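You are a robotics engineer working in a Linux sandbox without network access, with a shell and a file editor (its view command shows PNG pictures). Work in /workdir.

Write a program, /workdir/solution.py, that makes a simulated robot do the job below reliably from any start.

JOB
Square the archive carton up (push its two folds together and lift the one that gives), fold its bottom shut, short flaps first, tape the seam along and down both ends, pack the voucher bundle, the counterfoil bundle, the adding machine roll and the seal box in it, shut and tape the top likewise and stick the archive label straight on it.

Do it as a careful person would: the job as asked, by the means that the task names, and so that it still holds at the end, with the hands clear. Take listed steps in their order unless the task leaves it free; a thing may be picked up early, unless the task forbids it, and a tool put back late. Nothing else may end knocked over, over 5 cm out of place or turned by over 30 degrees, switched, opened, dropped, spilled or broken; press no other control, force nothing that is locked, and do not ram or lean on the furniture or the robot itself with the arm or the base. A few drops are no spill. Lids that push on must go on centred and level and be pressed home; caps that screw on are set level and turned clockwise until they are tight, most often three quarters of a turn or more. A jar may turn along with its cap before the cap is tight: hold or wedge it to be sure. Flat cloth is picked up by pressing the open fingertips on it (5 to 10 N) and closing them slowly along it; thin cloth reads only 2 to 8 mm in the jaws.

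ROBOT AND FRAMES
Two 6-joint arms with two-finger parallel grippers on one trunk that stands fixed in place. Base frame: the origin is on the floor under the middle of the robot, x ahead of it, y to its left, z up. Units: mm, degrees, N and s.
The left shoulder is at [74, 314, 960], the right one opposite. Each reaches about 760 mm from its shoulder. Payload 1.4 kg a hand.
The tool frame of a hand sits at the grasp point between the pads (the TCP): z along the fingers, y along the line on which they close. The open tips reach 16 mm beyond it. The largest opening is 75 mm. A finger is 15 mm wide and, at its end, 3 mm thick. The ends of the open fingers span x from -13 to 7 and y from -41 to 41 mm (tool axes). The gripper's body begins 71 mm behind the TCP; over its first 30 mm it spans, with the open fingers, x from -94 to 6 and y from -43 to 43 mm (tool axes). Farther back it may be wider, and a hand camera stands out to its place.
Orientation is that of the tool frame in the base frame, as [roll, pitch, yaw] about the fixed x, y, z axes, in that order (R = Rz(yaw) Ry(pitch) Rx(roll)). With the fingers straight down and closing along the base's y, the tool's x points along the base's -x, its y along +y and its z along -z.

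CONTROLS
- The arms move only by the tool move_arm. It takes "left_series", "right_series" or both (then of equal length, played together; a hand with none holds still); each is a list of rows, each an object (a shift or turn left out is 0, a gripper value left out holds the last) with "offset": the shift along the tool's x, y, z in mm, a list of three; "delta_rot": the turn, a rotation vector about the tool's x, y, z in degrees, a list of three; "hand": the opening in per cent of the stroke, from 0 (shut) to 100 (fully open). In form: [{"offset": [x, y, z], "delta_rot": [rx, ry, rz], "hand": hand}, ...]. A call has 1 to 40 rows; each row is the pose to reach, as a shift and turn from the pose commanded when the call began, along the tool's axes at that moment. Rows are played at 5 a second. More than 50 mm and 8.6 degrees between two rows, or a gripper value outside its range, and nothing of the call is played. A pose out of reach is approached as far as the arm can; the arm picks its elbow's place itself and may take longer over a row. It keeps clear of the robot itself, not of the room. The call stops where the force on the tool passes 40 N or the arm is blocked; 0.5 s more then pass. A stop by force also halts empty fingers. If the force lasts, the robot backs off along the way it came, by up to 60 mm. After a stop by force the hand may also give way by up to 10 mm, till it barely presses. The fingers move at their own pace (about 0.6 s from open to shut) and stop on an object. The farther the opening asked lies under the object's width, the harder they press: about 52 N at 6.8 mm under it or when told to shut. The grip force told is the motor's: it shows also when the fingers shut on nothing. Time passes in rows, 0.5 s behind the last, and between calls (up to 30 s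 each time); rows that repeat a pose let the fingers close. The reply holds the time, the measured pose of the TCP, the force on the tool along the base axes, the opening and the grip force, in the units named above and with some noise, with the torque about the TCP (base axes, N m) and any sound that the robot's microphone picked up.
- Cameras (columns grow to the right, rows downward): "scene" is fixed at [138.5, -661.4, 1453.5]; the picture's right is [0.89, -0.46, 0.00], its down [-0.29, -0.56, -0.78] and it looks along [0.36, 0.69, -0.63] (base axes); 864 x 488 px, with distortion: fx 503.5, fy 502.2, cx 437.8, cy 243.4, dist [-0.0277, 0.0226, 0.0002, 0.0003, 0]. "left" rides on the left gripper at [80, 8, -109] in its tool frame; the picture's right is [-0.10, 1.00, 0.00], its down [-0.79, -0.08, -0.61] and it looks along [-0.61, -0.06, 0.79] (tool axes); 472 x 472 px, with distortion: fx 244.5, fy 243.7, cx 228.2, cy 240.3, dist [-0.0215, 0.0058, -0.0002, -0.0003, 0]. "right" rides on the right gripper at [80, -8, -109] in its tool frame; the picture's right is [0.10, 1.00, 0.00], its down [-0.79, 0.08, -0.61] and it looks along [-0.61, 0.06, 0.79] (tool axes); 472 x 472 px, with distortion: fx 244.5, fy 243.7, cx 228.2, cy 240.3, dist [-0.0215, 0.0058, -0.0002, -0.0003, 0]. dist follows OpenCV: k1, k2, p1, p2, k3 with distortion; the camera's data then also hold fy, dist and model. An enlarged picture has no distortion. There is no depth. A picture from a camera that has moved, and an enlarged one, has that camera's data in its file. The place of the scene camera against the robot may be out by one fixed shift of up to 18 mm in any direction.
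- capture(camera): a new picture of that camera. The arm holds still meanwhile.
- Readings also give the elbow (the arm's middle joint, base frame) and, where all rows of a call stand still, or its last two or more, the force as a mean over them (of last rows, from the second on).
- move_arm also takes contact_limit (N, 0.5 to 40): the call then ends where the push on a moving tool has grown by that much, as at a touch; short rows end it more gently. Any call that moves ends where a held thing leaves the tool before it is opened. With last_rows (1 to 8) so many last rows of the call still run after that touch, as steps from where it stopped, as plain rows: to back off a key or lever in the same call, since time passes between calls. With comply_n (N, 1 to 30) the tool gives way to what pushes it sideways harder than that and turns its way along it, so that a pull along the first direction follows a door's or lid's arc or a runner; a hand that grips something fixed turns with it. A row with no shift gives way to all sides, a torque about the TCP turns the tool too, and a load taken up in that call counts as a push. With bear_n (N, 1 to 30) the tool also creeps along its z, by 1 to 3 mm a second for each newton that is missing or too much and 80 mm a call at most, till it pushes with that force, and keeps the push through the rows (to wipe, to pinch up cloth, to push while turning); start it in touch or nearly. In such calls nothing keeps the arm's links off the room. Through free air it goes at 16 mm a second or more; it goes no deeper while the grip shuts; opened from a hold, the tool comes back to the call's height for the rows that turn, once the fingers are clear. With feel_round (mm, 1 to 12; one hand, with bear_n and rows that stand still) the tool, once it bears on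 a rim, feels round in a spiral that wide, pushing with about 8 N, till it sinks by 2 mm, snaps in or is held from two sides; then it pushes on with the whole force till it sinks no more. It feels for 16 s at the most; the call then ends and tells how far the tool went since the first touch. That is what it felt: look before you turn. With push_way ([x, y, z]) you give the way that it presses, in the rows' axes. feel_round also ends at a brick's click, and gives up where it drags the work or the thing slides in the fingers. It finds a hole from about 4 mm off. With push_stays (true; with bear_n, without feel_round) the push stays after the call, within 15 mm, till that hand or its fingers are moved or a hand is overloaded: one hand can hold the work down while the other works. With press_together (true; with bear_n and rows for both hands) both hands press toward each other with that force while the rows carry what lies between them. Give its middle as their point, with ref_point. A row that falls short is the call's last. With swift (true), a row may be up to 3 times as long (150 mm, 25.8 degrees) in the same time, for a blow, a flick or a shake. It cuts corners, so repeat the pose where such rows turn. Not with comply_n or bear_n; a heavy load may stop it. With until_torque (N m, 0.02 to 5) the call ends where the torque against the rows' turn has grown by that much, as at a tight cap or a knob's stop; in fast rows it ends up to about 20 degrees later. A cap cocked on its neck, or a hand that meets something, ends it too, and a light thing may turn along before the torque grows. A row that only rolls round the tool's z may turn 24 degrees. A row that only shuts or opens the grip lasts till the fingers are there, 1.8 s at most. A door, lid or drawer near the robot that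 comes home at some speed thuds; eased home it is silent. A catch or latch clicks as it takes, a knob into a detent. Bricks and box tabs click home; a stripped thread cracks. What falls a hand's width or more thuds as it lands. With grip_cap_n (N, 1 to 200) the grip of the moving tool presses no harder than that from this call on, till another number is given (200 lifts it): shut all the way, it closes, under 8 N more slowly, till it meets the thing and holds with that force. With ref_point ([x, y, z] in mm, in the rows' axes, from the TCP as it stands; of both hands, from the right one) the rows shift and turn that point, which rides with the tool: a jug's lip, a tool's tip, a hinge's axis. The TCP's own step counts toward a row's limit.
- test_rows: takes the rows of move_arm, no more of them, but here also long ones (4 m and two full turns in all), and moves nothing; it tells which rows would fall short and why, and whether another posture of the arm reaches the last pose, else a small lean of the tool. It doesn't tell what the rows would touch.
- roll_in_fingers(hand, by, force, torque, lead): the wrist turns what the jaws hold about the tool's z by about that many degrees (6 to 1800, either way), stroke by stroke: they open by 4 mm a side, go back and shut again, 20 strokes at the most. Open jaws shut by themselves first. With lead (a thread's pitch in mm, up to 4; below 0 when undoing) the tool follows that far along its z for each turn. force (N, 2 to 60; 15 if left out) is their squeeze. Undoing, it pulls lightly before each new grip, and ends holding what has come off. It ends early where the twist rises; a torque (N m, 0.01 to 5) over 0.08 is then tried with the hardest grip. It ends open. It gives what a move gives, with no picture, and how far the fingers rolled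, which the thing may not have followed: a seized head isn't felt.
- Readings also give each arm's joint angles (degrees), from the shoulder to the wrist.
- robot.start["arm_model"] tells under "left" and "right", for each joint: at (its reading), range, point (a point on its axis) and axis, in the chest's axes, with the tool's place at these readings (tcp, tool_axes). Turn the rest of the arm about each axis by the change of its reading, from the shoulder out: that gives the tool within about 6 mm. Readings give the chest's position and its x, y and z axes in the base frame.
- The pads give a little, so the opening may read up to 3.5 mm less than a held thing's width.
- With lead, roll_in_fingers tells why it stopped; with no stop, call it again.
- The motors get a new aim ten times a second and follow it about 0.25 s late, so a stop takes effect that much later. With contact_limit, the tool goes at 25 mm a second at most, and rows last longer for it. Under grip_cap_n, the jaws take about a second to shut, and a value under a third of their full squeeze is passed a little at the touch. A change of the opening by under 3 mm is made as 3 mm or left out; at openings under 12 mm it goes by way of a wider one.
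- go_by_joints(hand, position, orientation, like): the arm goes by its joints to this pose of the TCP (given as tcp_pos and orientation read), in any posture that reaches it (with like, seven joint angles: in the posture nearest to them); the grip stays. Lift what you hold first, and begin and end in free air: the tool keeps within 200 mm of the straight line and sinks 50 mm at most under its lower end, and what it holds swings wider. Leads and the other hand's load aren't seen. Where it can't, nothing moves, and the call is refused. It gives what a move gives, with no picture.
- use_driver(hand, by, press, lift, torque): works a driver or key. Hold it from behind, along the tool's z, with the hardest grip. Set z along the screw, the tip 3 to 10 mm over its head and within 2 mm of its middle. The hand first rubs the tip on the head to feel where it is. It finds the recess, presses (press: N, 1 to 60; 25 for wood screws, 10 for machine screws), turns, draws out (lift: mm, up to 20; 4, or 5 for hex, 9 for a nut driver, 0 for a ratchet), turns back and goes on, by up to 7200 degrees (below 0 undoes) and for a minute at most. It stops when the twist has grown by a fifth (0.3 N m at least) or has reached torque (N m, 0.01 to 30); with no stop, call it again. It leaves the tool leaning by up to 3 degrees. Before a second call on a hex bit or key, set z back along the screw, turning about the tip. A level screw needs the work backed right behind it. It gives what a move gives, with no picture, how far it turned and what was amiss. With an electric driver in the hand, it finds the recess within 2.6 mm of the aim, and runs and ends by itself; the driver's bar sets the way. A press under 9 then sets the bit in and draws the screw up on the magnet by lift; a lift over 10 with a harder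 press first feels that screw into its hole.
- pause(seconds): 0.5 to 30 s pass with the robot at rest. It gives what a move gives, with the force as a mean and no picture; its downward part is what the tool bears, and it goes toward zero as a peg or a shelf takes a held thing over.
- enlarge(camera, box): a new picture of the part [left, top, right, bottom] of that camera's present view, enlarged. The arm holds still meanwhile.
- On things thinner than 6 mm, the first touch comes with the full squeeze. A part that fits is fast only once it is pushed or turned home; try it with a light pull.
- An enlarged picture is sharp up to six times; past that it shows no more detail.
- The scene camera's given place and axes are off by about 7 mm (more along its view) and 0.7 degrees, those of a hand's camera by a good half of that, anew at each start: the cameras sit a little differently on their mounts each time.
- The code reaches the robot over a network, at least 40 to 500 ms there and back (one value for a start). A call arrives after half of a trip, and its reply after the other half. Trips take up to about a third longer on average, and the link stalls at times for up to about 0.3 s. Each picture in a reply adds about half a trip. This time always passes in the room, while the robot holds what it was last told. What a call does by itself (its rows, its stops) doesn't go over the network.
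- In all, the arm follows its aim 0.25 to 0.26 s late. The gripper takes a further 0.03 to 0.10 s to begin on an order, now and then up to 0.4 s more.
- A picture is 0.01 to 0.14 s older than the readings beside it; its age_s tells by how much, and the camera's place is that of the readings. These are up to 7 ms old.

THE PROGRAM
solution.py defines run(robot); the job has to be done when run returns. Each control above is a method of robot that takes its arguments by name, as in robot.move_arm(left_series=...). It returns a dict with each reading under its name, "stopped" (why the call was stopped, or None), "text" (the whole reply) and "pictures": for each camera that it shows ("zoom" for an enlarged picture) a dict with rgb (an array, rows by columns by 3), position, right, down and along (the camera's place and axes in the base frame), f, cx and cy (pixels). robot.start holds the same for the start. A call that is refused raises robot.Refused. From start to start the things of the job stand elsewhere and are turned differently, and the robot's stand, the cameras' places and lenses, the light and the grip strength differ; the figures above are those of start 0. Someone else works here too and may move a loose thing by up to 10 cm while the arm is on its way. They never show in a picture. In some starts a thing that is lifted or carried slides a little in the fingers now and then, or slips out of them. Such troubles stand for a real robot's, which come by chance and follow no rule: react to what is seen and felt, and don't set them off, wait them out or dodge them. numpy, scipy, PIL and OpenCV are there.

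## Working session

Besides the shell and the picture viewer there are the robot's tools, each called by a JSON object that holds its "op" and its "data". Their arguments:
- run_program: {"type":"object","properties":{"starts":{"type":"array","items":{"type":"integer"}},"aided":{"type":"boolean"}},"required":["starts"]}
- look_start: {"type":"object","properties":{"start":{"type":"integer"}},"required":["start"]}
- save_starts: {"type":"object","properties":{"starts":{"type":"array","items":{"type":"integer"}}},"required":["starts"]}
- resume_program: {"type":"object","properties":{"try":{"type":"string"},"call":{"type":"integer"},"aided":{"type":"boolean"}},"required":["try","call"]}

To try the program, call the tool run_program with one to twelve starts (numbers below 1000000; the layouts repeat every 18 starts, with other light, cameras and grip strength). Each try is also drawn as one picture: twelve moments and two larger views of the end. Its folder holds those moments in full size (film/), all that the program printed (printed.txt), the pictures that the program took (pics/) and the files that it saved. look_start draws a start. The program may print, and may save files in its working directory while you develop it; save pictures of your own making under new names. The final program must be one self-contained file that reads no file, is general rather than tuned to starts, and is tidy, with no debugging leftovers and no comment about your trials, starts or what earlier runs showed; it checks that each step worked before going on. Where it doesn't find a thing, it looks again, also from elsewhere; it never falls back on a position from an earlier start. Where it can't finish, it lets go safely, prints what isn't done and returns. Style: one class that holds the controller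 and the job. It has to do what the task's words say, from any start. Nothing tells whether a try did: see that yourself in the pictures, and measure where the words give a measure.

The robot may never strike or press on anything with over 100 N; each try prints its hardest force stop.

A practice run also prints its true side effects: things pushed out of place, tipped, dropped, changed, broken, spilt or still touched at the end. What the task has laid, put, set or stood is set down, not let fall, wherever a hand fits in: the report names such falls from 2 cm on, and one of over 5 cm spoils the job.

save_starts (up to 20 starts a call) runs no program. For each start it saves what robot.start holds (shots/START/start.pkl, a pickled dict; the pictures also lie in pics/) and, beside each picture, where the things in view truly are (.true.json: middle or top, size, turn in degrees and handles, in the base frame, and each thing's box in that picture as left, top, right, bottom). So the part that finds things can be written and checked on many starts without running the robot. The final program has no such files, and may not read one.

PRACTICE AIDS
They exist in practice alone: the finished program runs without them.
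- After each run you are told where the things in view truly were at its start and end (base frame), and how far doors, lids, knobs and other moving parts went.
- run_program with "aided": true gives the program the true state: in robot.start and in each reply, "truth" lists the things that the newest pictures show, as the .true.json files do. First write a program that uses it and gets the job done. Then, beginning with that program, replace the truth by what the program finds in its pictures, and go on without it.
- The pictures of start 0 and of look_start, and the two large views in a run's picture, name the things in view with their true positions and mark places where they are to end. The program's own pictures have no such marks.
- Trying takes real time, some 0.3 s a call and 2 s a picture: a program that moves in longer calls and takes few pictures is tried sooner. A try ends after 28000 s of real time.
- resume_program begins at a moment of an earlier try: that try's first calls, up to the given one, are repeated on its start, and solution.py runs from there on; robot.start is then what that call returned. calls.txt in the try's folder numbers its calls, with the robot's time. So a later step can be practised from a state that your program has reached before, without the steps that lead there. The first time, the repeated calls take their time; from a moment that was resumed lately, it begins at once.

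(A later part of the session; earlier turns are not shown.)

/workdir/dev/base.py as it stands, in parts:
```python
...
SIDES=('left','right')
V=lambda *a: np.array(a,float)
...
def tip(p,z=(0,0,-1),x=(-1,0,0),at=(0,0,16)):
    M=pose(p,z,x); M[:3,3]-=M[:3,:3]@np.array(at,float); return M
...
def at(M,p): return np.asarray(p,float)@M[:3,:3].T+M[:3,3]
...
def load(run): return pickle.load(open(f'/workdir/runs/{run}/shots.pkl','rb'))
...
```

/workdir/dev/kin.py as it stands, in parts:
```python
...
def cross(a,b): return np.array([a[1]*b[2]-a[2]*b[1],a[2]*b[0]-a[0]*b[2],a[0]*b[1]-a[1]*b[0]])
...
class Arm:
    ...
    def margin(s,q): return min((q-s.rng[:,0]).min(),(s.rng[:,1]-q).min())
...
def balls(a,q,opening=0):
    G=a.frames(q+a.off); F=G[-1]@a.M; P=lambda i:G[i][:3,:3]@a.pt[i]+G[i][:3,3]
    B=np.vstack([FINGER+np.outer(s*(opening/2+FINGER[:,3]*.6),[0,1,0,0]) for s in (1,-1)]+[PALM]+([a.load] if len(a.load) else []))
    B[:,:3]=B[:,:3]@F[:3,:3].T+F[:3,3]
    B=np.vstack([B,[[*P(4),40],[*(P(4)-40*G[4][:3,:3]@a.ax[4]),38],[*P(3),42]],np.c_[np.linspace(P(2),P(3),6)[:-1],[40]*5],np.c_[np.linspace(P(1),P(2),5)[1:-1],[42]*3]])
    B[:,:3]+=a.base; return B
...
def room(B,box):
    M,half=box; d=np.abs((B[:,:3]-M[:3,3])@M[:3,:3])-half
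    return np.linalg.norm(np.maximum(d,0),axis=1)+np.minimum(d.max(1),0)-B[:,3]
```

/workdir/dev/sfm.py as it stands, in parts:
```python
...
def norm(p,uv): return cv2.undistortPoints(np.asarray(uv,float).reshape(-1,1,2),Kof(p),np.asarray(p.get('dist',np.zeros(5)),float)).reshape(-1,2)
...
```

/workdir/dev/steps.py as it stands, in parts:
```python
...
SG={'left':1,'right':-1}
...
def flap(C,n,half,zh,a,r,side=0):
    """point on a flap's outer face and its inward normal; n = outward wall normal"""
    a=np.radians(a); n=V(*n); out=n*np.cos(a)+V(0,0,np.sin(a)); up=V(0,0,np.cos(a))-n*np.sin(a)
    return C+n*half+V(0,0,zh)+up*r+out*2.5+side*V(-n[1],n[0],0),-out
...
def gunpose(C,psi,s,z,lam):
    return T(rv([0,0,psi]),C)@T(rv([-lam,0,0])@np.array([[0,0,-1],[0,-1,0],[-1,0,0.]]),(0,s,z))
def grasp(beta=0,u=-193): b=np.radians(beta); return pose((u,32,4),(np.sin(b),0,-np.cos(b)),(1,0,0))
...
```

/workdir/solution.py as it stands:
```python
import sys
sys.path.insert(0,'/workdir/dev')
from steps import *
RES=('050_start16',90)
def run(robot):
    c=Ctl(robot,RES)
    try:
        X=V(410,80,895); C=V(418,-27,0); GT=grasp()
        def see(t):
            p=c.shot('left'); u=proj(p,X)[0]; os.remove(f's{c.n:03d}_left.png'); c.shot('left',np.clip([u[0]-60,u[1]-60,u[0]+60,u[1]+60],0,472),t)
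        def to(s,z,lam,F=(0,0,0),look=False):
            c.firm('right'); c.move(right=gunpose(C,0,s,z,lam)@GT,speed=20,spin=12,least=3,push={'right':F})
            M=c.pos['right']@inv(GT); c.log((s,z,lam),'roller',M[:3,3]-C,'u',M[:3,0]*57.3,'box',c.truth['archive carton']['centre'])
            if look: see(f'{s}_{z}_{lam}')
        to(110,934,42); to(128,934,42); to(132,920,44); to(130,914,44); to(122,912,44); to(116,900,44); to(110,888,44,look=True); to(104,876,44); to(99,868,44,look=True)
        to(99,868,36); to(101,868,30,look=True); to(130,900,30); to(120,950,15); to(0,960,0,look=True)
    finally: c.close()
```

View /workdir/sheet.png

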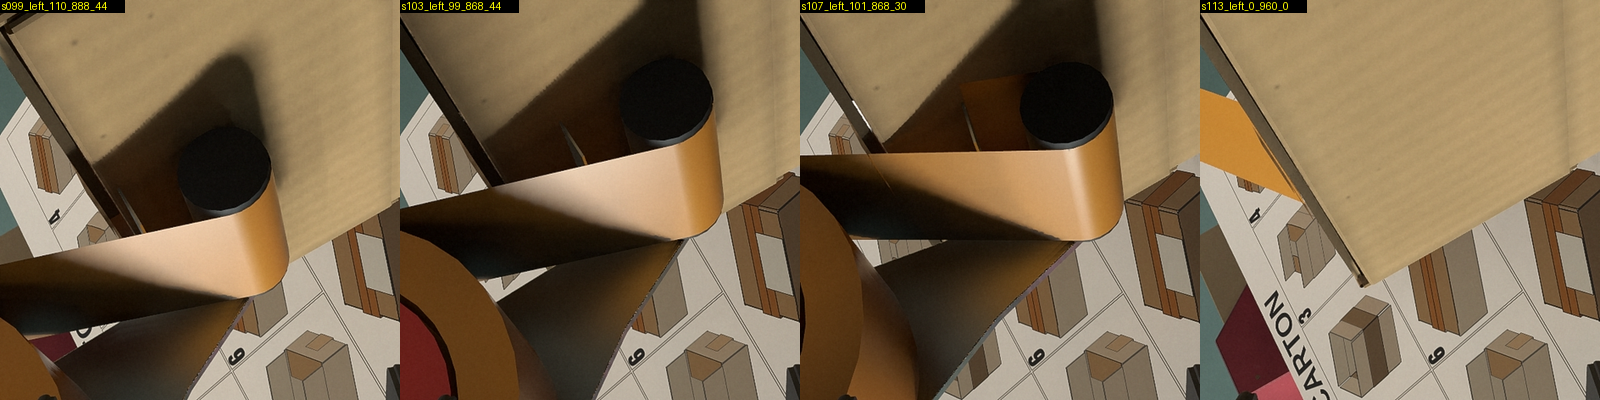

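```bash
cd /workdir
cat runs/042_start16/solution.py; cat runs/041_start16/solution.py; cat runs/030_start16/solution.py; cat runs/034_start16/solution.py; python3 - <<'E'
import sys; sys.path.insert(0,'/workdir/dev')
from steps import *
d=pickle.load(open('/workdir/runs/050_start16/state.pkl','rb'))[90]; a=d['arm']['right']; print(a.rng, a.at,a.pt,a.ax,a.M,a.load)
E
```

```text
import sys
sys.path.insert(0,'/workdir/dev')
from steps import *
RES=('041_start16',56)
def run(robot):
    c=Ctl(robot,RES)
    try:
        C=V(418,-26,0); l=np.radians(48)
        S=lambda z,y=50:tip(C+V(0,y,z),(0,-np.sin(l),-np.cos(l)),(0,1,0),(4,0,14))
        c.box('carton',C+V(0,0,858),(156,230,216))
        c.go(left=S(990),right=shift(c.goal['right'],(0,-120,0)),hand={'left':80})
        del c.boxes['carton']
        c.move(left=S(950),speed=60,push={'left':(0,0,-3)}); c.status('straddle','left'); c.angles()
        c.move(left=S(920),speed=40,push={'left':(0,0,-14)}); c.status('straddle','left'); c.angles()
        c.box('carton',C+V(0,0,835),(156,230,170))
        G0=T(np.array([[0,1,0],[-1,0,0],[0,0,1.]]),V(510,-613,791)); g=G0@grasp()
        c.go(right=shift(g,(0,0,70)),hand={'right':55}); c.move(right=g,speed=80); c.grip('right',0); c.status('gun','right'); c.angles()
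        c.zoom(C+V(0,0,900),230,'held')
        GT=grasp(); a=c.arm['right']; a.weight=3.9; a.com=at(inv(GT),(-125,45,0)); a.point=at(inv(GT),(0,0,0))
        c.move(right=[shift(g,(0,0,40)),turn(shift(g,(-10,0,130)),(0,-25,0))],speed=100); c.status('up','right')
        del c.boxes['gun']; a.load=np.c_[at(inv(GT),[(0,0,-12),(0,0,12),(-12,24,0),(-105,57,0),(-240,32,0),(-285,32,0),(-50,20,0)]),[16,16,25,58,22,22,30]]
        c.go(right=gunpose(C,0,-190,930,0)@GT); c.status('there','right'); c.angles()
        c.zoom(C+V(0,-170,930),130,'gun'); c.shot('left'); c.shot('right')
    finally: c.close()
import sys
sys.path.insert(0,'/workdir/dev')
from steps import *
RES=('034_start16',45)
def run(robot):
    c=Ctl(robot,RES)
    try:
        C=V(421,-21,0); N={'left':-1,'right':1}
        c.move(**both(lambda h:shift(c.goal[h],(0,SG[h]*80,60))))
        c.box('carton',C+V(0,0,871),(156,230,243))
        def L(h,a):
            b=np.radians(min(a,50)); k=max(0,a-50)/40; p=V(76*np.sin(b),76*np.cos(b))-(V(26,15) if h=='left' else V(22,18)); p=p+(V(52,2)-p)*k
            P=C+V(N[h]*(76-p[0]),SG[h]*(2-11*(1-k)),917+p[1]); M=pinch('right',V(0,0,0),35,50)
            return tip(P,(0,-.766,-.643),(-1,0,0),(0,0,14)) if h=='left' else tip(P,M[:3,2],M[:3,0],(0,0,14))
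        F=lambda h,a:V(-N[h]*np.interp(a,[0,20,50,90],[2,3,3,0]),0,-np.interp(a,[0,20,50,90],[2,3.5,4,8]))
        c.go(**both(lambda h:shift(L(h,0),(N[h]*10,0,22))),hand={'left':0,'right':0})
        del c.boxes['carton']
        c.move(**both(lambda h:L(h,0)),speed=60,push=both(lambda h:F(h,0))); c.status(0); c.angles()
        last=0
        for a in (15,32,50,70,90):
            c.move(**both(lambda h:[L(h,x) for x in np.linspace(last,a,3)[1:]]),speed=50,push=both(lambda h:F(h,a))); last=a; c.status(a); c.angles()
        c.call('pause',seconds=3)
        c.move(**both(lambda h:[L(h,x) for x in (70,50,35)]+[shift(L(h,35),(0,SG[h]*60,40))]),speed=100,push=False); c.angles('free')
        c.zoom(C+V(0,0,900),230,'free')
    finally: c.close()
import sys
sys.path.insert(0,'/workdir/dev')
from steps import *
RES=('029_start16',18)
def run(robot):
    c=Ctl(robot,RES)
    try:
        C=cen(c); h='left'; c.boxes.pop('carton',0)
        P=C+V(-43-62,55,903+5)
        c.move(left=local(pinch(h,P,82),(0,0,-50)),speed=100)
        c.move(left=pinch(h,P,82),speed=100); c.grip(h,0); c.status('pinched',h); c.angles()
        H=lambda t:750+228*np.sin(np.radians(t))+151*np.cos(np.radians(t))
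        for x,t in ((372,12),(380,30),(400,50),(420,70)):
            c.move(left=pinch(h,V(x,25,H(t)+22),90-t),speed=80,spin=30); c.status(t,h); c.angles()
        c.move(left=pinch(h,V(420,25,H(72)-2),18),speed=30); c.status('down',h); c.angles()
        c.grip(h,30); c.angles()
        c.move(left=[pinch(h,V(340+151*np.sin(np.radians(t))-228*np.cos(np.radians(t)),25,H(t)),18) for t in (78,84,90)],speed=40); c.status('flat',h); c.angles()
        c.zoom(V(440,0,880),260,'down')
        c.move(left=[shift(c.goal[h],(-8,5,25)),pinch(h,V(440,80,1050),35)]); c.angles()
        c.zoom(V(440,0,880),260,'free')
    finally: c.close()
import sys
sys.path.insert(0,'/workdir/dev')
from steps import *
RES=('032_start16',37)
def run(robot):
    c=Ctl(robot,RES)
    try:
        C=V(420,-21,0)
        def S(h,a):
            p,n=flap(C,(0,SG[h],0),111.5,913,a,58); l=np.radians(np.interp(a,[100,150],[38,14]))
            return tip(p,(.15,-SG[h]*np.sin(l),-np.cos(l)),(0,SG[h],0),(5,0,14))
        F=lambda h,a:flap(C,(0,SG[h],0),111.5,913,a,58)[1]*3.5
        def free(t):
            c.move(**both(lambda h:[S(h,x) for x in (120,100,80,55)]),speed=100,push=False); c.angles(t)
        def to(a):
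            c.move(**both(lambda h:[S(h,x) for x in np.linspace(80,a,5)]),speed=60,push=both(lambda h:F(h,a))); c.status(a); c.angles()
        for i in range(2): c.call('pause',seconds=25); c.status(); c.angles()
        free('after 50 s'); to(140); free('again'); to(155); free('155'); c.call('pause',seconds=20); c.angles()
    finally: c.close()
[[-148.  173.]
 [ -88.  118.]
 [   2.  175.]
 [ -88.   88.]
 [   2.  178.]
 [-118.  118.]] [-27.3   5.  100.2  74.4  90.6 -27.1] [[  60.1 -299.9  919.1]
 [  77.9 -309.   960. ]
 [  98.2 -319.5 1223. ]
 [ 322.4 -435.  1216.9]
 [ 357.9 -453.4 1143.1]
 [ 322.9 -435.7 1107.6]] [[ 0.   0.   1. ]
 [ 0.5  0.9  0. ]
 [ 0.5  0.9  0. ]
 [ 0.5  0.9  0. ]
 [-0.9  0.5 -0. ]
 [ 0.  -0.  -1. ]] [[  -1.     0.     0.   279.1]
 [   0.     1.    -0.  -437.2]
 [  -0.    -0.    -1.   976.5]
 [   0.     0.     0.     1. ]] [[193.  32.  16.  16.]
 [193.  32.  -8.  16.]
 [181.   8.   4.  25.]
 [ 88. -25.   4.  58.]
 [-47.   0.   4.  22.]
 [-92.   0.   4.  22.]
 [143.  12.   4.  30.]]
```

```bash
cd /workdir; cat > /tmp/s1.py <<'E'
import sys; sys.path.insert(0,'/workdir/dev')
from steps import *
import itertools
st=pickle.load(open('/workdir/shots/16/start.pkl','rb')); A={h:Arm(st,h) for h in SIDES}
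GB=np.array([(0,0,-12,16),(0,0,12,16),(-12,24,0,14),(-105,57,0,58),(-240,32,0,22),(-285,32,0,22),(-50,20,0,30)],float)
path=[(-150,-50,-8),(-125,0,-8),(-5,13,0),(50,13,20),(108,13,42),(125,-50,44),(135,-45,20),(160,0,20)]
deck=(T(np.eye(3),(0,0,790)),V(150,500,100))
def dist(P,Q): return (np.linalg.norm(P[:,None,:3]-Q[None,:,:3],axis=2)-P[:,3:]-Q[:,3]).min()
for psi,cx,top in itertools.product((15,30,45,60),(415,532),(918,845)):
    C=V(cx,-35,0); GT=grasp(); a=A['right']; a.load=np.c_[at(inv(GT),GB[:,:3]),GB[:,3]]
    q=None; Bs=[]; m=[]
    for s,z,l in path:
        q,e=a.ik(gunpose(C,psi,s,top+z,l)@GT,q); m.append(round(a.margin(q)) if e<1 else -round(e)); Bs.append(a.balls(q,22))
    K=T(rv([0,0,psi]),C+V(0,0,top)); best=(-99,); R=np.vstack(Bs[2:]); b=A['left']; rng=np.random.default_rng(0)
    for i in range(250):
        s=rng.uniform(-70,70); lean=rng.uniform(15,36); az=rng.uniform(-90,120); roll=rng.uniform(-180,180)
        z=rv([0,0,az])@V(-np.sin(np.radians(lean)),0,-np.cos(np.radians(lean)))
        M=K@tip((58,s,0),z,rv([0,0,roll])@V(1,0,0),(3,0,14)); q,e=b.ik(M,it=15)
        if e<1 and b.margin(q)>3:
            d=dist(b.balls(q,0)[[2,3,4,5,6,7,10,11,12,13,14]+list(range(15,41))],R)
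            if d>best[0]: best=(round(d),round(s),round(lean),round(az),round(roll),round(b.margin(q)))
    print(psi,cx,top,m,'left',best,flush=True)
E
time python3 /tmp/s1.py
```

```text
15 415 918 [29, 37, 46, 40, 29, 27, 33, 31] left (-37, 4, 20, 73, -119, 14)
15 415 845 [19, 24, 33, 40, 29, 27, 33, 31] left (-28, 48, 24, 116, 171, 53)
15 532 918 [45, 56, 61, 54, 41, 40, 46, 44] left (-52, -15, 36, 104, -125, 26)
15 532 845 [28, 39, 44, 48, 41, 40, 43, 44] left (-48, 58, 32, 90, -142, 31)
30 415 918 [42, 48, 45, 52, 40, 38, 47, 44] left (-28, 33, 32, 34, -133, 11)
30 415 845 [24, 37, 33, 40, 38, 26, 29, 41] left (-24, 35, 24, 34, -134, 20)
30 532 918 [50, 59, 61, 61, 56, 44, 50, 59] left (-33, 58, 35, 78, -136, 30)
30 532 845 [35, 44, 45, 44, 42, 31, 34, 45] left (-33, 58, 35, 78, -136, 30)
45 415 918 [42, 45, 48, 45, 48, 35, 39, 49] left (1, 44, 34, 37, 83, 25)
45 415 845 [30, 40, 36, 32, 33, 16, 25, 38] left (4, 44, 34, 37, 83, 40)
45 532 918 [42, 44, 60, 60, 52, 37, 47, 57] left (-25, 6, 35, 81, -179, 42)
45 532 845 [42, 44, 46, 43, 35, 20, 29, 40] left (-4, 33, 32, 34, -133, 8)
60 415 918 [29, 31, 46, 41, 34, 24, 28, 37] left (17, 10, 32, 22, 113, 21)
60 415 845 [29, 31, 42, 28, 22, 8, 18, 24] left (33, 9, 36, 0, 123, 7)
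60 532 918 [29, 30, 41, 57, 43, 33, 42, 48] left (-25, 6, 35, 81, -179, 34)
60 532 845 [29, 30, 41, 43, 32, 12, 26, 37] left (4, 44, 34, 37, 83, 32)
real	0m13.783s
user	0m13.121s
sys	0m0.066s
```

```bash
cd /workdir; cat > /tmp/s1.py <<'E'
import sys; sys.path.insert(0,'/workdir/dev')
from steps import *
import itertools
st=pickle.load(open('/workdir/shots/16/start.pkl','rb')); A={h:Arm(st,h) for h in SIDES}
GB=np.array([(0,0,-12,16),(0,0,12,16),(-12,24,0,14),(-105,57,0,54),(-240,32,0,22),(-285,32,0,22),(-50,20,0,26)],float)
path=[(-150,-50,-8),(-125,0,-8),(-5,13,0),(50,13,10),(108,13,35),(125,-50,42),(135,-45,20),(160,0,20)]
def dist(P,Q):
    D=np.linalg.norm(P[:,None,:3]-Q[None,:,:3],axis=2)-P[:,3:]-Q[:,3]; return D.min(),np.unravel_index(D.argmin(),D.shape)
for psi,cx,top in itertools.product((30,45,60,75),(415,532),(918,845)):
    C=V(cx,-35,0); GT=grasp(); a=A['right']; a.load=np.c_[at(inv(GT),GB[:,:3]),GB[:,3]]
    q=None; Bs=[]; m=[]
    for s,z,l in path:
        q,e=a.ik(gunpose(C,psi,s,top+z,l)@GT,q); m.append(round(a.margin(q)) if e<1 else -round(e)); Bs.append(a.balls(q,22))
    K=T(rv([0,0,psi]),C+V(0,0,top)); best=(-99,); R=np.vstack(Bs[2:]); b=A['left']; rng=np.random.default_rng(0); x0=V(0,35,30,90)
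    for i in range(500):
        x=V(rng.uniform(-70,70),rng.uniform(15,50),rng.uniform(-90,120),rng.uniform(-180,180)) if i<200 else np.clip(x0+rng.normal(0,1,4)*[15,5,10,20],(-70,10,-180,-360),(70,50,180,360))
        s,lean,az,roll=x
        z=rv([0,0,az])@V(-np.sin(np.radians(lean)),0,-np.cos(np.radians(lean)))
        M=K@tip((62,s,0),z,rv([0,0,roll])@V(1,0,0),(3,0,14)); q,e=b.ik(M,it=15)
        if e<1 and b.margin(q)>3:
            B=b.balls(q,0)
            if B[16:,2].min()<top+25 or B[[3,6,7],2].min()<top+8: continue
            d,k=dist(B,R)
            if d>best[0]: best=(round(d),x.round(),round(b.margin(q)),int(k[0]),divmod(int(k[1]),len(Bs[0]))); x0=x
    print(psi,cx,top,min(m),'left',*best,flush=True)
E
time python3 /tmp/s1.py
```

```text
30 415 918 39 left 3 [  70.   34.   50. -132.] 24 34 (3, 35)
30 415 845 24 left 7 [  70.   37.   48. -129.] 22 35 (2, 35)
30 532 918 45 left -23 [  44.   30.   92. -136.] 26 35 (3, 35)
30 532 845 31 left -12 [  70.   29.   67. -118.] 11 24 (4, 33)
45 415 918 36 left 29 [38. 50. 46. 92.] 42 8 (1, 30)
45 415 845 17 left 31 [31. 50. 40. 86.] 40 8 (1, 30)
45 532 918 38 left 12 [  69.   37.   36. -138.] 13 34 (3, 35)
45 532 845 21 left 23 [  70.   39.   28. -131.] 9 34 (3, 35)
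60 415 918 25 left 35 [ 24.  47.  24. 123.] 39 8 (1, 30)
60 415 845 10 left 35 [22. 48. 22. 88.] 41 8 (0, 30)
60 532 918 29 left 35 [21. 50. 36. 90.] 29 8 (0, 30)
60 532 845 13 left 35 [21. 50. 33. 75.] 39 8 (1, 30)
75 415 918 12 left 36 [ 22.  50.  14. 119.] 40 8 (0, 30)
75 415 845 1 left 35 [ 24.  47.  24. 123.] 47 8 (1, 30)
75 532 918 -705 left 174 [-70.  42.  57. 107.] 27 0 (2, 39)
75 532 845 -33 left 36 [ 21.  46.  11. 125.] 23 8 (0, 30)
real	0m22.530s
user	0m21.684s
sys	0m0.060s
```

```bash
cd /workdir; cat dev/table.py | head -20; python3 dev/table.py 2>&1 | cut -c1-200 | head -40; cat dev/sfm.py dev/ba2.py; cat runs/006_start16/solution.py
```

```text
import json,glob,pickle,numpy as np
def truth(k):
    t={}
    for f in sorted(glob.glob(f'/workdir/shots/{k}/pics/*.true.json')):
        d=json.load(open(f)); d=d if isinstance(d,list) else d.get('things',d.get('truth'))
        for o in d: t[o['name']]=o
    return t
if __name__=='__main__':
  for k in range(18):
    t=truth(k); s=pickle.load(open(f'/workdir/shots/{k}/start.pkl','rb'))
    f=lambda n:('%4d %4d %4d'%(*t[n]['centre'][:2],t[n]['yaw']) if n in t else '   -    -    -')
    print('%2d'%k,'C',f('archive carton'),'|F',f('label feeder'),'|G',f('red tape gun'),'|B',f('goods board'),'|cam',np.round(s['pictures']['scene']['position']).astype(int))
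 0 C  497   48 -114 |F    -    -    - |G    -    -    - |B    -    -    - |cam [ 138 -661 1454]
 1 C  472  -55  -85 |F    -    -    - |G    -    -    - |B    -    -    - |cam [ 198 -775 1413]
 2 C  495    0  -84 |F    -    -    - |G    -    -    - |B    -    -    - |cam [ 245 -611 1586]
 3 C  383   58  -88 |F  384 -317  -90 |G  504 -388  -90 |B  445  335  -94 |cam [ -114 -1476  1338]
 4 C    -    -    - |F  489 -250  -90 |G    -    -    - |B    -    -    - |cam [ 296 -609 1453]
 5 C  445  -49  -86 |F    -    -    - |G    -    -    - |B    -    -    - |cam [ 259 -729 1464]
 6 C  480   90  -90 |F  439 -300  -90 |G    -    -    - |B  495  320  -90 |cam [ 260  702 1371]
 7 C  431    0  -85 |F  431 -363  -88 |G    -    -    - |B    -    -    - |cam [ 123  595 1588]
 8 C  485  -51  -92 |F    -    -    - |G    -    -    - |B    -    -    - |cam [ -23  450 1608]
 9 C  482   27  -82 |F    -    -    - |G    -    -    - |B    -    -    - |cam [ 204 -591 1528]
10 C  453   31  -98 |F  420 -400  -90 |G  541 -471  -90 |B  484  306  -89 |cam [ 109 -528 1607]
11 C  474   48  -84 |F    -    -    - |G    -    -    - |B  513  277  -82 |cam [ 300 -700 1442]
12 C  480  -10  -90 |F    -    -    - |G    -    -    - |B    -    -    - |cam [ 166 -652 1504]
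13 C  393  -46  -77 |F    -    -    - |G    -    -    - |B    -    -    - |cam [ 107  489 1658]
14 C  392  -55  -88 |F    -    -    - |G    -    -    - |B    -    -    - |cam [ -188 -1162  1983]
15 C  500   95  -71 |F  469 -292  -91 |G    -    -    - |B    -    -    - |cam [ 202  665 1594]
16 C  480  -10  -90 |F  439 -400  -90 |G  559 -472  -90 |B  495  266  -99 |cam [  95   97 1782]
17 C  447  141  -70 |F  428 -286  -89 |G    -    -    - |B    -    -    - |cam [ 256 -596 1496]
import numpy as np, cv2, pickle, sys, itertools
from scipy.optimize import least_squares
from scipy.sparse import lil_matrix
from base import *
def camT(p): 
    R=np.c_[p['right'],p['down'],p['along']]; u,_,vt=np.linalg.svd(R); return T(u@vt,p['position'])
def Kof(p): return np.array([[p['f'],0,p['cx']],[0,p.get('fy',p['f']),p['cy']],[0,0,1.]])
def norm(p,uv): return cv2.undistortPoints(np.asarray(uv,float).reshape(-1,1,2),Kof(p),np.asarray(p.get('dist',np.zeros(5)),float)).reshape(-1,2)
def proj(p,C,X):
    I=inv(C); return cv2.projectPoints(np.asarray(X,float).reshape(-1,1,3),cv2.Rodrigues(I[:3,:3])[0],I[:3,3].copy(),Kof(p),np.asarray(p.get('dist',np.zeros(5)),float))[0].reshape(-1,2)
def handmask(shots):
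    A=np.array([s['rgb'].astype(float).max(2) for s in shots]); m=(np.percentile(A,75,axis=0)<75)
    m[:205]=False; m[400:]=True
    m=cv2.morphologyEx(m.astype(np.uint8),cv2.MORPH_CLOSE,np.ones((9,9)))
    return cv2.dilate(m,np.ones((9,9)))==0
def feats(p,mask):
    g=cv2.cvtColor(p['rgb'],cv2.COLOR_RGB2GRAY); g=(255*(g/255.)**0.7).astype(np.uint8)
    sift=cv2.SIFT_create(contrastThreshold=0.012,enable_precise_upscale=True)
    af=cv2.AffineFeature_create(sift,2,0)
    k,d=af.detectAndCompute(g,None if mask is None else mask.astype(np.uint8)*255)
    d=np.sqrt(d/d.sum(1,keepdims=True)).astype(np.float32)
    return np.array([x.pt for x in k]),d
def tri(Cs,xs):
    A=np.zeros((3,3)); b=np.zeros(3)
    for C,x in zip(Cs,xs):
        d=unit(C[:3,:3]@np.r_[x,1]); P=np.eye(3)-np.outer(d,d); A+=P; b+=P@C[:3,3]
    return np.linalg.solve(A+1e-9*np.eye(3),b)
if __name__=='__main__':
    run=sys.argv[1]
    S=pickle.load(open(f'/workdir/runs/{run}/shots.pkl','rb'))
    masks={h:handmask([s for s in S if s['cam']==h]) for h in SIDES}; masks['scene']=None
    F=[feats(s,masks[s['cam']]) for s in S]; print([len(f[0]) for f in F])
    N=[norm(s,f[0]) for s,f in zip(S,F)]; C0=[camT(s) for s in S]
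    pairs=[]
    for i,j in itertools.combinations(range(len(S)),2):
        D=F[i][1]@F[j][1].T; b=D.argmax(1); a=np.arange(len(b))
        ok=(D.argmax(0)[b]==a)&(D[a,b]>0.93); a=a[ok]; b=b[ok]
        if len(a)<15: continue
        d1=np.c_[N[i][a],np.ones(len(a))]@C0[i][:3,:3].T; d2=np.c_[N[j][b],np.ones(len(a))]@C0[j][:3,:3].T
        d1/=np.linalg.norm(d1,axis=1)[:,None]; d2/=np.linalg.norm(d2,axis=1)[:,None]
        X1=C0[i][:3,3]+d1*((790-C0[i][2,3])/d1[:,2])[:,None]; X2=C0[j][:3,3]+d2*((790-C0[j][2,3])/d2[:,2])[:,None]
        ok=(np.linalg.norm(X1-X2,axis=1)<200)&(d1[:,2]<-.1)&(d2[:,2]<-.1); a=a[ok]; b=b[ok]
        if len(a)<15: continue
        E,m=cv2.findEssentialMat(N[i][a],N[j][b],np.eye(3),cv2.RANSAC,0.999,0.8/244)
        if m is None: continue
        m=m.ravel()>0
        if m.sum()>=20: pairs.append((i,j,N[i][a[m]],N[j][b[m]]))
    print(len(pairs),np.bincount([p[0] for p in pairs]+[p[1] for p in pairs]))
    pickle.dump(pairs,open(f'/workdir/runs/{run}/pairs.pkl','wb'))
import re
src=open('ba.py').read().split('def f(x)')[0]; exec(src)
st=pickle.load(open(f'/workdir/runs/{run}/state.pkl','rb')); arm=st[0]['arm']
np.set_printoptions(suppress=True,linewidth=170,precision=2)
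Rf,tf=pickle.load(open(f'/workdir/runs/{run}/cams.pkl','rb'))
def tau(a,q):
    G=a.frames(q); P=lambda i,p:G[i][:3,:3]@p+G[i][:3,3]
    ms=[(1,(a.pt[1]+a.pt[2])/2,1.5),(2,(a.pt[2]+a.pt[3])/2,1.0),(3,(a.pt[3]+a.pt[4])/2,.45),(4,a.pt[5],.4),(5,a.pt[5]+a.M[:3,2]*50,.7)]
    t=np.zeros(6)
    for i in range(6):
        for l,p,m in ms:
            if l>=i: t[i]+=np.cross((P(l,p)-P(i,a.pt[i]))/1000,[0,0,-9.81*m])@(G[i][:3,:3]@a.ax[i])
    return t
for s in S:
    h=s['cam']
    if h!='scene':
        s['tau']=tau(arm[h],s['q'][h]); s['fk']=arm[h].fk(s['q'][h]); s['mount']=inv(s['read'][h])@camT(s)
        s['last']=np.sign(s['q'][h]-st[s['n']-2]['q'][h])
print('fk vs read',np.array([gap(s['fk'],s['read'][s['cam']]) for s in S[1:]]).max(0))
print(np.array([s['tau'] for s in S[1:8]]))
def small(v): return T(rv(v[:3]),v[3:])
def run_model(terms):
    m=6*(len(terms)+1)
    def model(x):
        out=[]
        for s,C in zip(S,C0):
            h=s['cam']
            if h=='scene': out.append(C@small(x[:6])); continue
            y=x[6:6+m] if h=='left' else x[6+m:]; q=s['q'][h].copy(); dq=0; B=np.eye(4); Tl=np.eye(4)
            for k,tm in enumerate(terms):
                v=y[6+6*k:12+6*k]
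                if tm=='off': dq=dq+v
                if tm=='flex': dq=dq+v*s['tau']
                if tm=='play': dq=dq+v*np.tanh(s['tau']/.1)
                if tm=='last': dq=dq+v*s['last']
                if tm=='gain': dq=dq+v*np.radians(q-[0,30,70,60,90,0])
                if tm=='base': B=T(np.eye(3),arm[h].pt[1])@small(v)@T(np.eye(3),-arm[h].pt[1])
            out.append(B@arm[h].fk(q+dq)@inv(s['fk'])@s['read'][h]@s['mount']@small(y[:6]))
        out=np.array(out); return out[:,:3,:3],out[:,:3,3]
    sig={'off':[2]*6,'flex':[1]*6,'play':[1]*6,'last':[1]*6,'gain':[1]*6,'base':[.5,.5,.5,3,3,3]}
    one=np.r_[[.4]*3,[3]*3,np.concatenate([sig[t] for t in terms])]; sg=np.r_[[.7]*3,[10]*3,one,one]
    x=solve(lambda x:(epi(*model(x)),x/sg),np.zeros(len(sg)),[10,2],3)
    print(terms); print('scene',x[:6]); print(x[6:].reshape(-1,6))
    R,t=model(x)
    # align the free solution
    D=np.array([logr(Rf[k]@R[k].T) for k in range(n)]); mu=t[1:].mean(0)
    Ra=rv(D[1:].mean(0)); tt=(t-mu)@Ra.T; sc=((tf[1:]-tf[1:].mean(0))*tt[1:]).sum()/(tt[1:]**2).sum(); E=(tf-tf[1:].mean(0))/sc-tt
    print('rms rot',(D[1:]-D[1:].mean(0)).std(0),'pos',E[1:].std(0),sc)
    return R,t
for terms in (['off'],['off','flex'],['off','flex','play'],['off','flex','last'],['off','flex','gain'],['off','flex','base']): R,t=run_model(terms)
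import numpy as np, sys
sys.path.insert(0,'/workdir/dev')
from base import *
def run(robot):
    c=Ctl(robot)
    try:
        rng=np.random.default_rng(1)
        c.move(left=c.jpath('left',pose((250,400,1000))),right=c.jpath('right',pose((250,-400,1000))))
        c.shot('scene')
        for h,sg in (('right',-1),('left',1)):
            k=0
            while k<18:
                p=np.array([rng.uniform(300,480),sg*rng.uniform(-50,420),rng.uniform(920,1050)])
                M=pose(p); M=turn(M,(0,0,rng.uniform(-70,70))); M=turn(M,(rng.uniform(-35,35),rng.uniform(-45,15),0))
                q,e=ik(c.arm[h],M)
                if e>0.5 or (q-c.arm[h].rng[:,0]).min()<4 or (c.arm[h].rng[:,1]-q).min()<4: continue
                path=c.jpath(h,M,8)
                if min(P[2,3] for P in path)<900 or max(P[0,3] for P in path)>500: continue
                along=M[:3,:3]@np.array([-.61,0,.79]); cp=M[:3,:3]@np.array([80,0,-109])+p
                if along[2]>-0.3: continue
                hit=cp+along*(750-cp[2])/along[2]
                if not(450<hit[0]<900 and abs(hit[1])<420): continue
                c.move(**{h:path},speed=240); c.shot(h); c.status(); k+=1
            c.move(**{h:c.jpath(h,pose((250,sg*400,1000)))})
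    finally: c.close()
```

View /workdir/all_scenes.png

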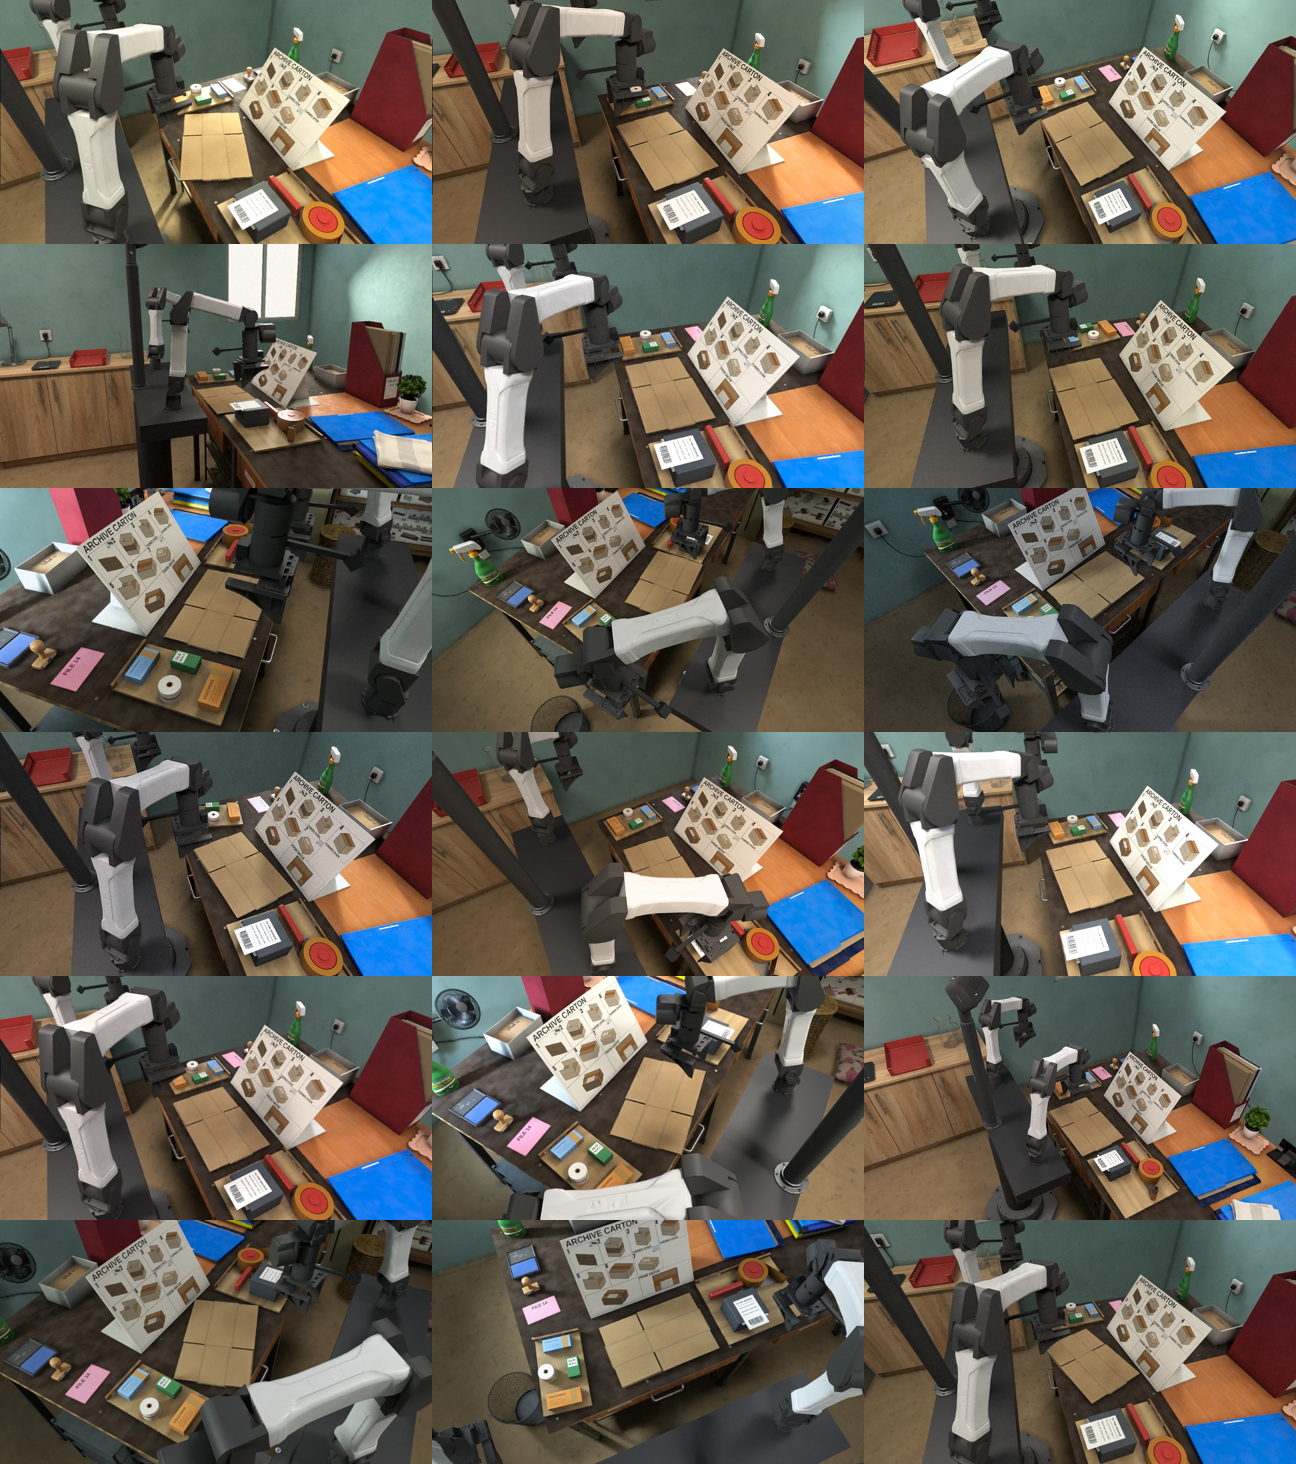

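```bash
cd /workdir; cat > /tmp/s1.py <<'E'
import sys; sys.path.insert(0,'/workdir/dev')
from steps import *
import itertools
st=pickle.load(open('/workdir/shots/16/start.pkl','rb')); A={h:Arm(st,h) for h in SIDES}
GB=np.array([(0,0,-12,16),(0,0,12,16),(-12,24,0,14),(-105,57,0,54),(-240,32,0,20),(-280,32,0,20),(-50,20,0,26)],float)
path=[(-150,-50,-8),(-125,0,-8),(-5,13,0),(50,13,5),(108,13,20),(125,-10,32),(125,-48,42),(135,-45,20)]
def dist(P,Q):
    D=np.linalg.norm(P[:,None,:3]-Q[None,:,:3],axis=2)-P[:,3:]-Q[:,3]; return D.min(),np.unravel_index(D.argmin(),D.shape)
for psi,(cx,cy),top in itertools.product((30,36,42),((425,-35),(450,-60),(485,0)),(918,)):
    C=V(cx,cy,0); GT=grasp(); a=A['right']; a.load=np.c_[at(inv(GT),GB[:,:3]),GB[:,3]]
    q=None; Bs=[]; m=[]
    for s,z,l in path:
        q,e=a.ik(gunpose(C,psi,s,top+z,l)@GT,q); m.append(round(a.margin(q)) if e<1 else -round(e)); Bs.append(a.balls(q,22))
    K=T(rv([0,0,psi]),C+V(0,0,top)); best=(-99,); R=np.vstack(Bs[2:]); b=A['left']; rng=np.random.default_rng(0); x0=V(0,35,30,90)
    for i in range(1100):
        x=V(rng.uniform(-70,90),rng.uniform(15,60),rng.uniform(-90,120),rng.uniform(-180,180)) if i<500 else np.clip(x0+rng.normal(0,1,4)*[15,5,10,20],(-70,10,-180,-360),(90,60,180,360))
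        s,lean,az,roll=x
        z=rv([0,0,az])@V(-np.sin(np.radians(lean)),0,-np.cos(np.radians(lean)))
        M=K@tip((62,s,0),z,rv([0,0,roll])@V(1,0,0),(3,0,14)); q,e=b.ik(M,it=15)
        if e<1 and b.margin(q)>3:
            B=b.balls(q,0)
            if B[16:,2].min()<top+0 or B[[3,6,7],2].min()<top+8: continue
            d,k=dist(B,R)
            if d>best[0]: best=(round(d),x.round(),q.round(),int(k[0]),divmod(int(k[1]),len(Bs[0]))); x0=x
    print(psi,cx,cy,top,min(m),'left',*best,flush=True)
E
time python3 /tmp/s1.py
```

```text
30 425 -35 918 40 left 8 [ 90.  60.  59. 139.] [10. 36. 88. 41. 31. 12.] 34 (4, 35)
30 450 -60 918 40 left 9 [ 49.  60.  45. 180.] [15. 69. 30. 79. 30. 27.] 33 (4, 34)
30 485 0 918 46 left -11 [ 90.  49.  75. 124.] [ 8. 34. 82. 39. 46.  3.] 36 (4, 35)
36 425 -35 918 39 left 24 [  87.   48.   35. -118.] [ 10.  34.  90.  64.  43. 115.] 34 (4, 35)
36 450 -60 918 38 left 27 [ 90.  60.  53. 139.] [12. 39. 84. 38. 31. 19.] 28 (4, 33)
36 485 0 918 43 left 3 [ 90.  60.  59. 168.] [ 3. 42. 80. 42. 31. 26.] 34 (4, 35)
42 425 -35 918 37 left 37 [ 84.  60.  41. 127.] [11. 38. 85. 50. 30.  6.] 8 (2, 30)
42 450 -60 918 36 left 37 [ 83.  59.  35. 159.] [13. 51. 64. 64. 31. 19.] 8 (2, 30)
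42 485 0 918 40 left 23 [ 90.  60.  55. 138.] [ 4. 37. 86. 37. 31. 18.] 35 (4, 35)
real	0m27.411s
user	0m26.238s
sys	0m0.108s
```

```bash
cd /workdir; cat > dev/opt.py <<'E'
import sys; sys.path.insert(0,'/workdir/dev')
from steps import *
st=pickle.load(open('/workdir/shots/16/start.pkl','rb')); A={h:Arm(st,h) for h in SIDES}
def dist(P,Q): return (np.linalg.norm(P[:,None,:3]-Q[None,:,:3],axis=2)-P[:,3:]-Q[:,3]).min()
def ori(az,lean,roll):
    """tool pointing to azimuth az, lean from straight down, rolled; roll 0 = gusset ahead"""
    return rv([0,0,az])@rv([0,-lean,0])@np.diag([-1.,1,-1])@rv([0,0,roll])
def tp(R,p,k=(0,0,14)): return T(R,np.asarray(p,float)-R@V(*k))
memo={}
def sol(h,M,key):
    a=A[h]; q,e=a.ik(M,memo.get(key),it=12)
    if e>1: q,e=a.ik(M,it=15)
    if e<1: memo[key]=q
    return q,(min(a.margin(q),q[2]-22,150-q[2]) if e<1 else -e/3)
def slope(R,inward):
    G=np.array([[0,.17,-1],[0,-.17,-1],[-1,.17,-1],[-1,-.17,-1]])@R.T
    return np.degrees(np.arctan2(G@inward,G[:,2])).max()
def climb(f,x,sig,n=300,seed=0):
    rng=np.random.default_rng(seed); x=V(*x); b=f(x)
    for i in range(n):
        y=x+rng.normal(0,1,len(x))*sig*rng.choice([.3,1,2])*(rng.random(len(x))<.6); r=f(y)
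        if r[0]>b[0]: x,b=y,r
    return x,b
PLACES=((425,-35),(450,-60),(485,-10))
E
cat > /tmp/s2.py <<'E'
import sys; sys.path.insert(0,'/workdir/dev')
from opt import *
psi=float(sys.argv[1])
def plate(n,half,zh,a,width):
    a=np.radians(a); n=V(*n); up=V(0,0,np.cos(a))-n*np.sin(a); out=n*np.cos(a)+V(0,0,np.sin(a))
    return T(np.c_[up,out,np.cross(up,out)],n*half+V(0,0,zh)+up*38),V(38,2,width/2)
def long_(x):
    R={'left':ori(*x[:3]),'right':ori(*x[3:6])}; N={'left':-1,'right':1}; m=[];cl=[];hh=[]
    be=[slope(R[h],V(-N[h],0,0)) for h in SIDES]
    for (cx,cy),zh in zip(PLACES+PLACES[2:],(917,917,917,843)):
        K=T(rv([0,0,psi]),(cx,cy,0))
        for a in (0,50,90):
            B={}
            for h in SIDES:
                b=np.radians(min(a,50)); k=max(0,a-50)/40; p=V(76*np.sin(b),76*np.cos(b))-V(24,16); p=p+(V(48,2)-p)*k
                q,mm=sol(h,K@tp(R[h],(N[h]*(76-p[0]),SG[h]*(2-11*(1-k)),zh+p[1])),(h,cx,zh,a)); m.append(mm); B[h]=A[h].balls(q,0)
                for n in (1,-1):
                    P=plate((n,0,0),76,zh,a,222); cl.append(room(B[h][16:],(K@P[0],P[1])).min())
            hh.append(dist(B['left'][[4,5,6,7,12,13,14,15]+list(range(16,41))],B['right']))
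    return min(min(m)-5,min(cl)-3,min(hh)-5,12)-.5*sum(max(0,abs(b-60)-2) for b in be),round(min(m)),round(min(cl)),round(min(hh)),V(*be)
def short(x):
    m=[];cl=[];hh=[]
    for (cx,cy),zh in zip(PLACES+PLACES[2:],(913,913,913,839)):
        K=T(rv([0,0,psi]),(cx,cy,0))
        for a in (0,95,155):
            B={}
            for i,h in enumerate(SIDES):
                y=x[1+5*i:6+5*i]; s=SG[h]; l=np.radians(np.interp(a,[100,150],[y[0],14])); k=np.interp(a,[100,150],y[1:3])/100
                p,n=flap(V(0,0,0),(0,s,0),111.5,zh,a,58); M=tip(p+V(x[0],0,0),(k,-s*np.sin(l),-np.cos(l)),rv([0,0,np.interp(a,[100,150],y[3:5])])@V(0,s,0),(5,0,14))
                q,mm=sol(h,K@M,(h,cx,zh,a,0)); m.append(mm); B[h]=A[h].balls(q,0)
                for n in (1,-1):
                    P=plate((n,0,0),76,zh+4,0,222); cl.append(room(B[h],(K@P[0],P[1])).min())
            hh.append(dist(B['left'],B['right']))
    return min(min(m)-5,min(cl)-3,min(hh)-3,12)-.02*np.abs(x-X0).sum(),round(min(m)),round(min(cl)),round(min(hh))
print('long',long_(V(-90,50,90,64,58,-62)),long_(V(-90,50,-90,64,58,62)))
for s in (1,-1): print(climb(long_,(-90,50,90*s,55,55,-62*s),8,120))
X0=V(0,38,0,0,0,0,38,15,15,0,0)
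print('short',short(X0),climb(short,X0,7,200))
E
(python3 /tmp/s2.py 45 > /tmp/a.txt & python3 /tmp/s2.py 0 >/tmp/b.txt; wait); cat /tmp/a.txt /tmp/b.txt
```

```text
long (np.float64(-83.78920030333248), -49, 8, 10, array([-0. , 55.4])) (np.float64(-47.793944372024), -33, -10, 14, array([62.9, 39.8]))
(array([-130.6,   63.4,   49.4,   43.5,   55.3,  -60.4]), (np.float64(-11.963060212724805), 0, 5, -7, array([58.1, 58. ])))
(array([-84.2,  44.7, -99.3,  36.4,  60.5,  52.5]), (np.float64(-0.20247848207252872), 7, 3, 24, array([60.9, 61.5])))
short (np.float64(-56.58440228734893), -52, 10, 20) (array([-1.9, 54.3, -7.7, 26.6, 16.7,  1.9, -8.5, 25.6, 14.7, -0.2, -0.4]), (np.float64(-4.061833608175608), 4, 2, 7))
long (np.float64(-64.7246265984152), -29, 4, 20, array([-0. , 55.4])) (np.float64(-8.534129395004356), 34, 4, 30, array([62.9, 39.8]))
(array([-107.2,   75. ,    2.8,   57.7,   64.9,  -27. ]), (np.float64(-0.2809728967843661), 13, 3, 17, array([59.3, 60.7])))
(array([-83. ,  42.2, -98.1,  36.6,  53.8,  50.5]), (np.float64(8.851168177670537), 27, 14, 21, array([57.9, 53.1])))
short (np.float64(9.096490008914358), 14, 14, 19) (array([ 0.7, 36.4,  4.1, -0.2,  2.7,  0.7, 35.6,  6.3, 15.8,  3.9, -1.1]), (np.float64(11.458059374801667), 18, 16, 18))
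```

```bash
cd /workdir; cat > /tmp/s3.py <<'E'
import sys; sys.path.insert(0,'/workdir/dev')
from opt import *
a=A['left']
print('min pitch for pick, closing axis radial')
for r in (500,540,580,610):
    row=[]
    for lean in (-45,-30,-15,0,15,30,45):
        for p in range(-10,60,2):
            R=rv([0,-p,0])@rv([lean,0,0])@ori(0,0,90); q,e=a.ik(tp(R,(60+r,300,768)))
            if e<1 and a.margin(q)>2 and q[2]>6: break
        row.append((p,int(q[2])))
    print(r,row)
def walls(top=161):
    return [(T(np.eye(3),(s*75,0,750+top/2)),V(2,112,top/2)) for s in (1,-1)]+[(T(np.eye(3),(0,s*111.5,750+top/2)),V(75,2,top/2)) for s in (1,-1)]
rng=np.random.default_rng(0)
for psi in (0,45):
  for cx,cy in PLACES[::2]:
    K=T(rv([0,0,psi]),(cx,cy,0)); W=[(K@M,h) for M,h in walls(164)]
    for yaw in (-90,0):
      for zt in (780,805):
        def f(x):
            R=ori(yaw+x[0],x[1],0)@rv([x[2],0,0]); m=[]; cl=[]
            for dz in (0,60,135):
                q,mm=sol('left',K@tp(R,(x[3],x[4],zt+dz)),(psi,cx,yaw,zt,dz)); m.append(min(mm+10,a.margin(q)) if mm>0 else mm); B=a.balls(q,56); cl.append(min(room(B,w).min() for w in W))
            return min(min(m)-2,min(cl))-.3*max(0,abs(x[2])-8)-.5*max(0,abs(x[0])-15),round(min(m)),round(min(cl))
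        x,b=climb(f,(0,18,0,0,-25),V(5,5,4,10,10),120); print(psi,cx,'yaw',yaw,zt,x.round(),b[1:],flush=True)
E
time python3 /tmp/s3.py
```

```text
min pitch for pick, closing axis radial
500 [(-2, 28), (-4, 34), (-6, 28), (-6, 28), (-4, 32), (0, 35), (6, 30)]
540 [(8, 28), (4, 26), (2, 19), (2, 14), (4, 15), (10, 30), (20, 31)]
580 [(18, 29), (12, 17), (12, 31), (12, 27), (14, 22), (20, 23), (32, 21)]
610 [(24, 14), (20, 28), (18, 26), (18, 19), (22, 27), (28, 15), (44, 24)]
0 425 yaw -90 780 [ 13.  19.   6. -21. -40.] (7, 6)
0 425 yaw -90 805 [  9.  16.  -8.   1. -30.] (10, 6)
0 425 yaw 0 780 [  7.  21.   8. -21. -47.] (26, 9)
0 425 yaw 0 805 [  1.  20.   6. -25.   9.] (27, 10)
0 485 yaw -90 780 [ 14.  35.   4.  -4. -62.] (29, 9)
0 485 yaw -90 805 [  3.  25.  -9.  -8. -48.] (19, 7)
0 485 yaw 0 780 [ 13.  19.  10. -23. -14.] (27, 7)
0 485 yaw 0 805 [  3.  20.   5. -24.  -3.] (19, 10)
45 425 yaw -90 780 [ -1.  24.   7. -23. -48.] (26, 7)
45 425 yaw -90 805 [ 11.  26.   4. -15. -48.] (23, 6)
45 425 yaw 0 780 [-14.  37.   6.   4. -34.] (19, 4)
45 425 yaw 0 805 [  9.  22.  18. -17.  -8.] (21, 10)
45 485 yaw -90 780 [ 13.  28.   3. -16. -50.] (13, 7)
45 485 yaw -90 805 [  5.  30.   3. -26. -49.] (18, 0)
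45 485 yaw 0 780 [  3.  16.  10. -29.  18.] (18, 9)
45 485 yaw 0 805 [ 1. 34.  6.  3. 30.] (9, 7)
real	0m18.897s
user	0m18.151s
sys	0m0.064s
```

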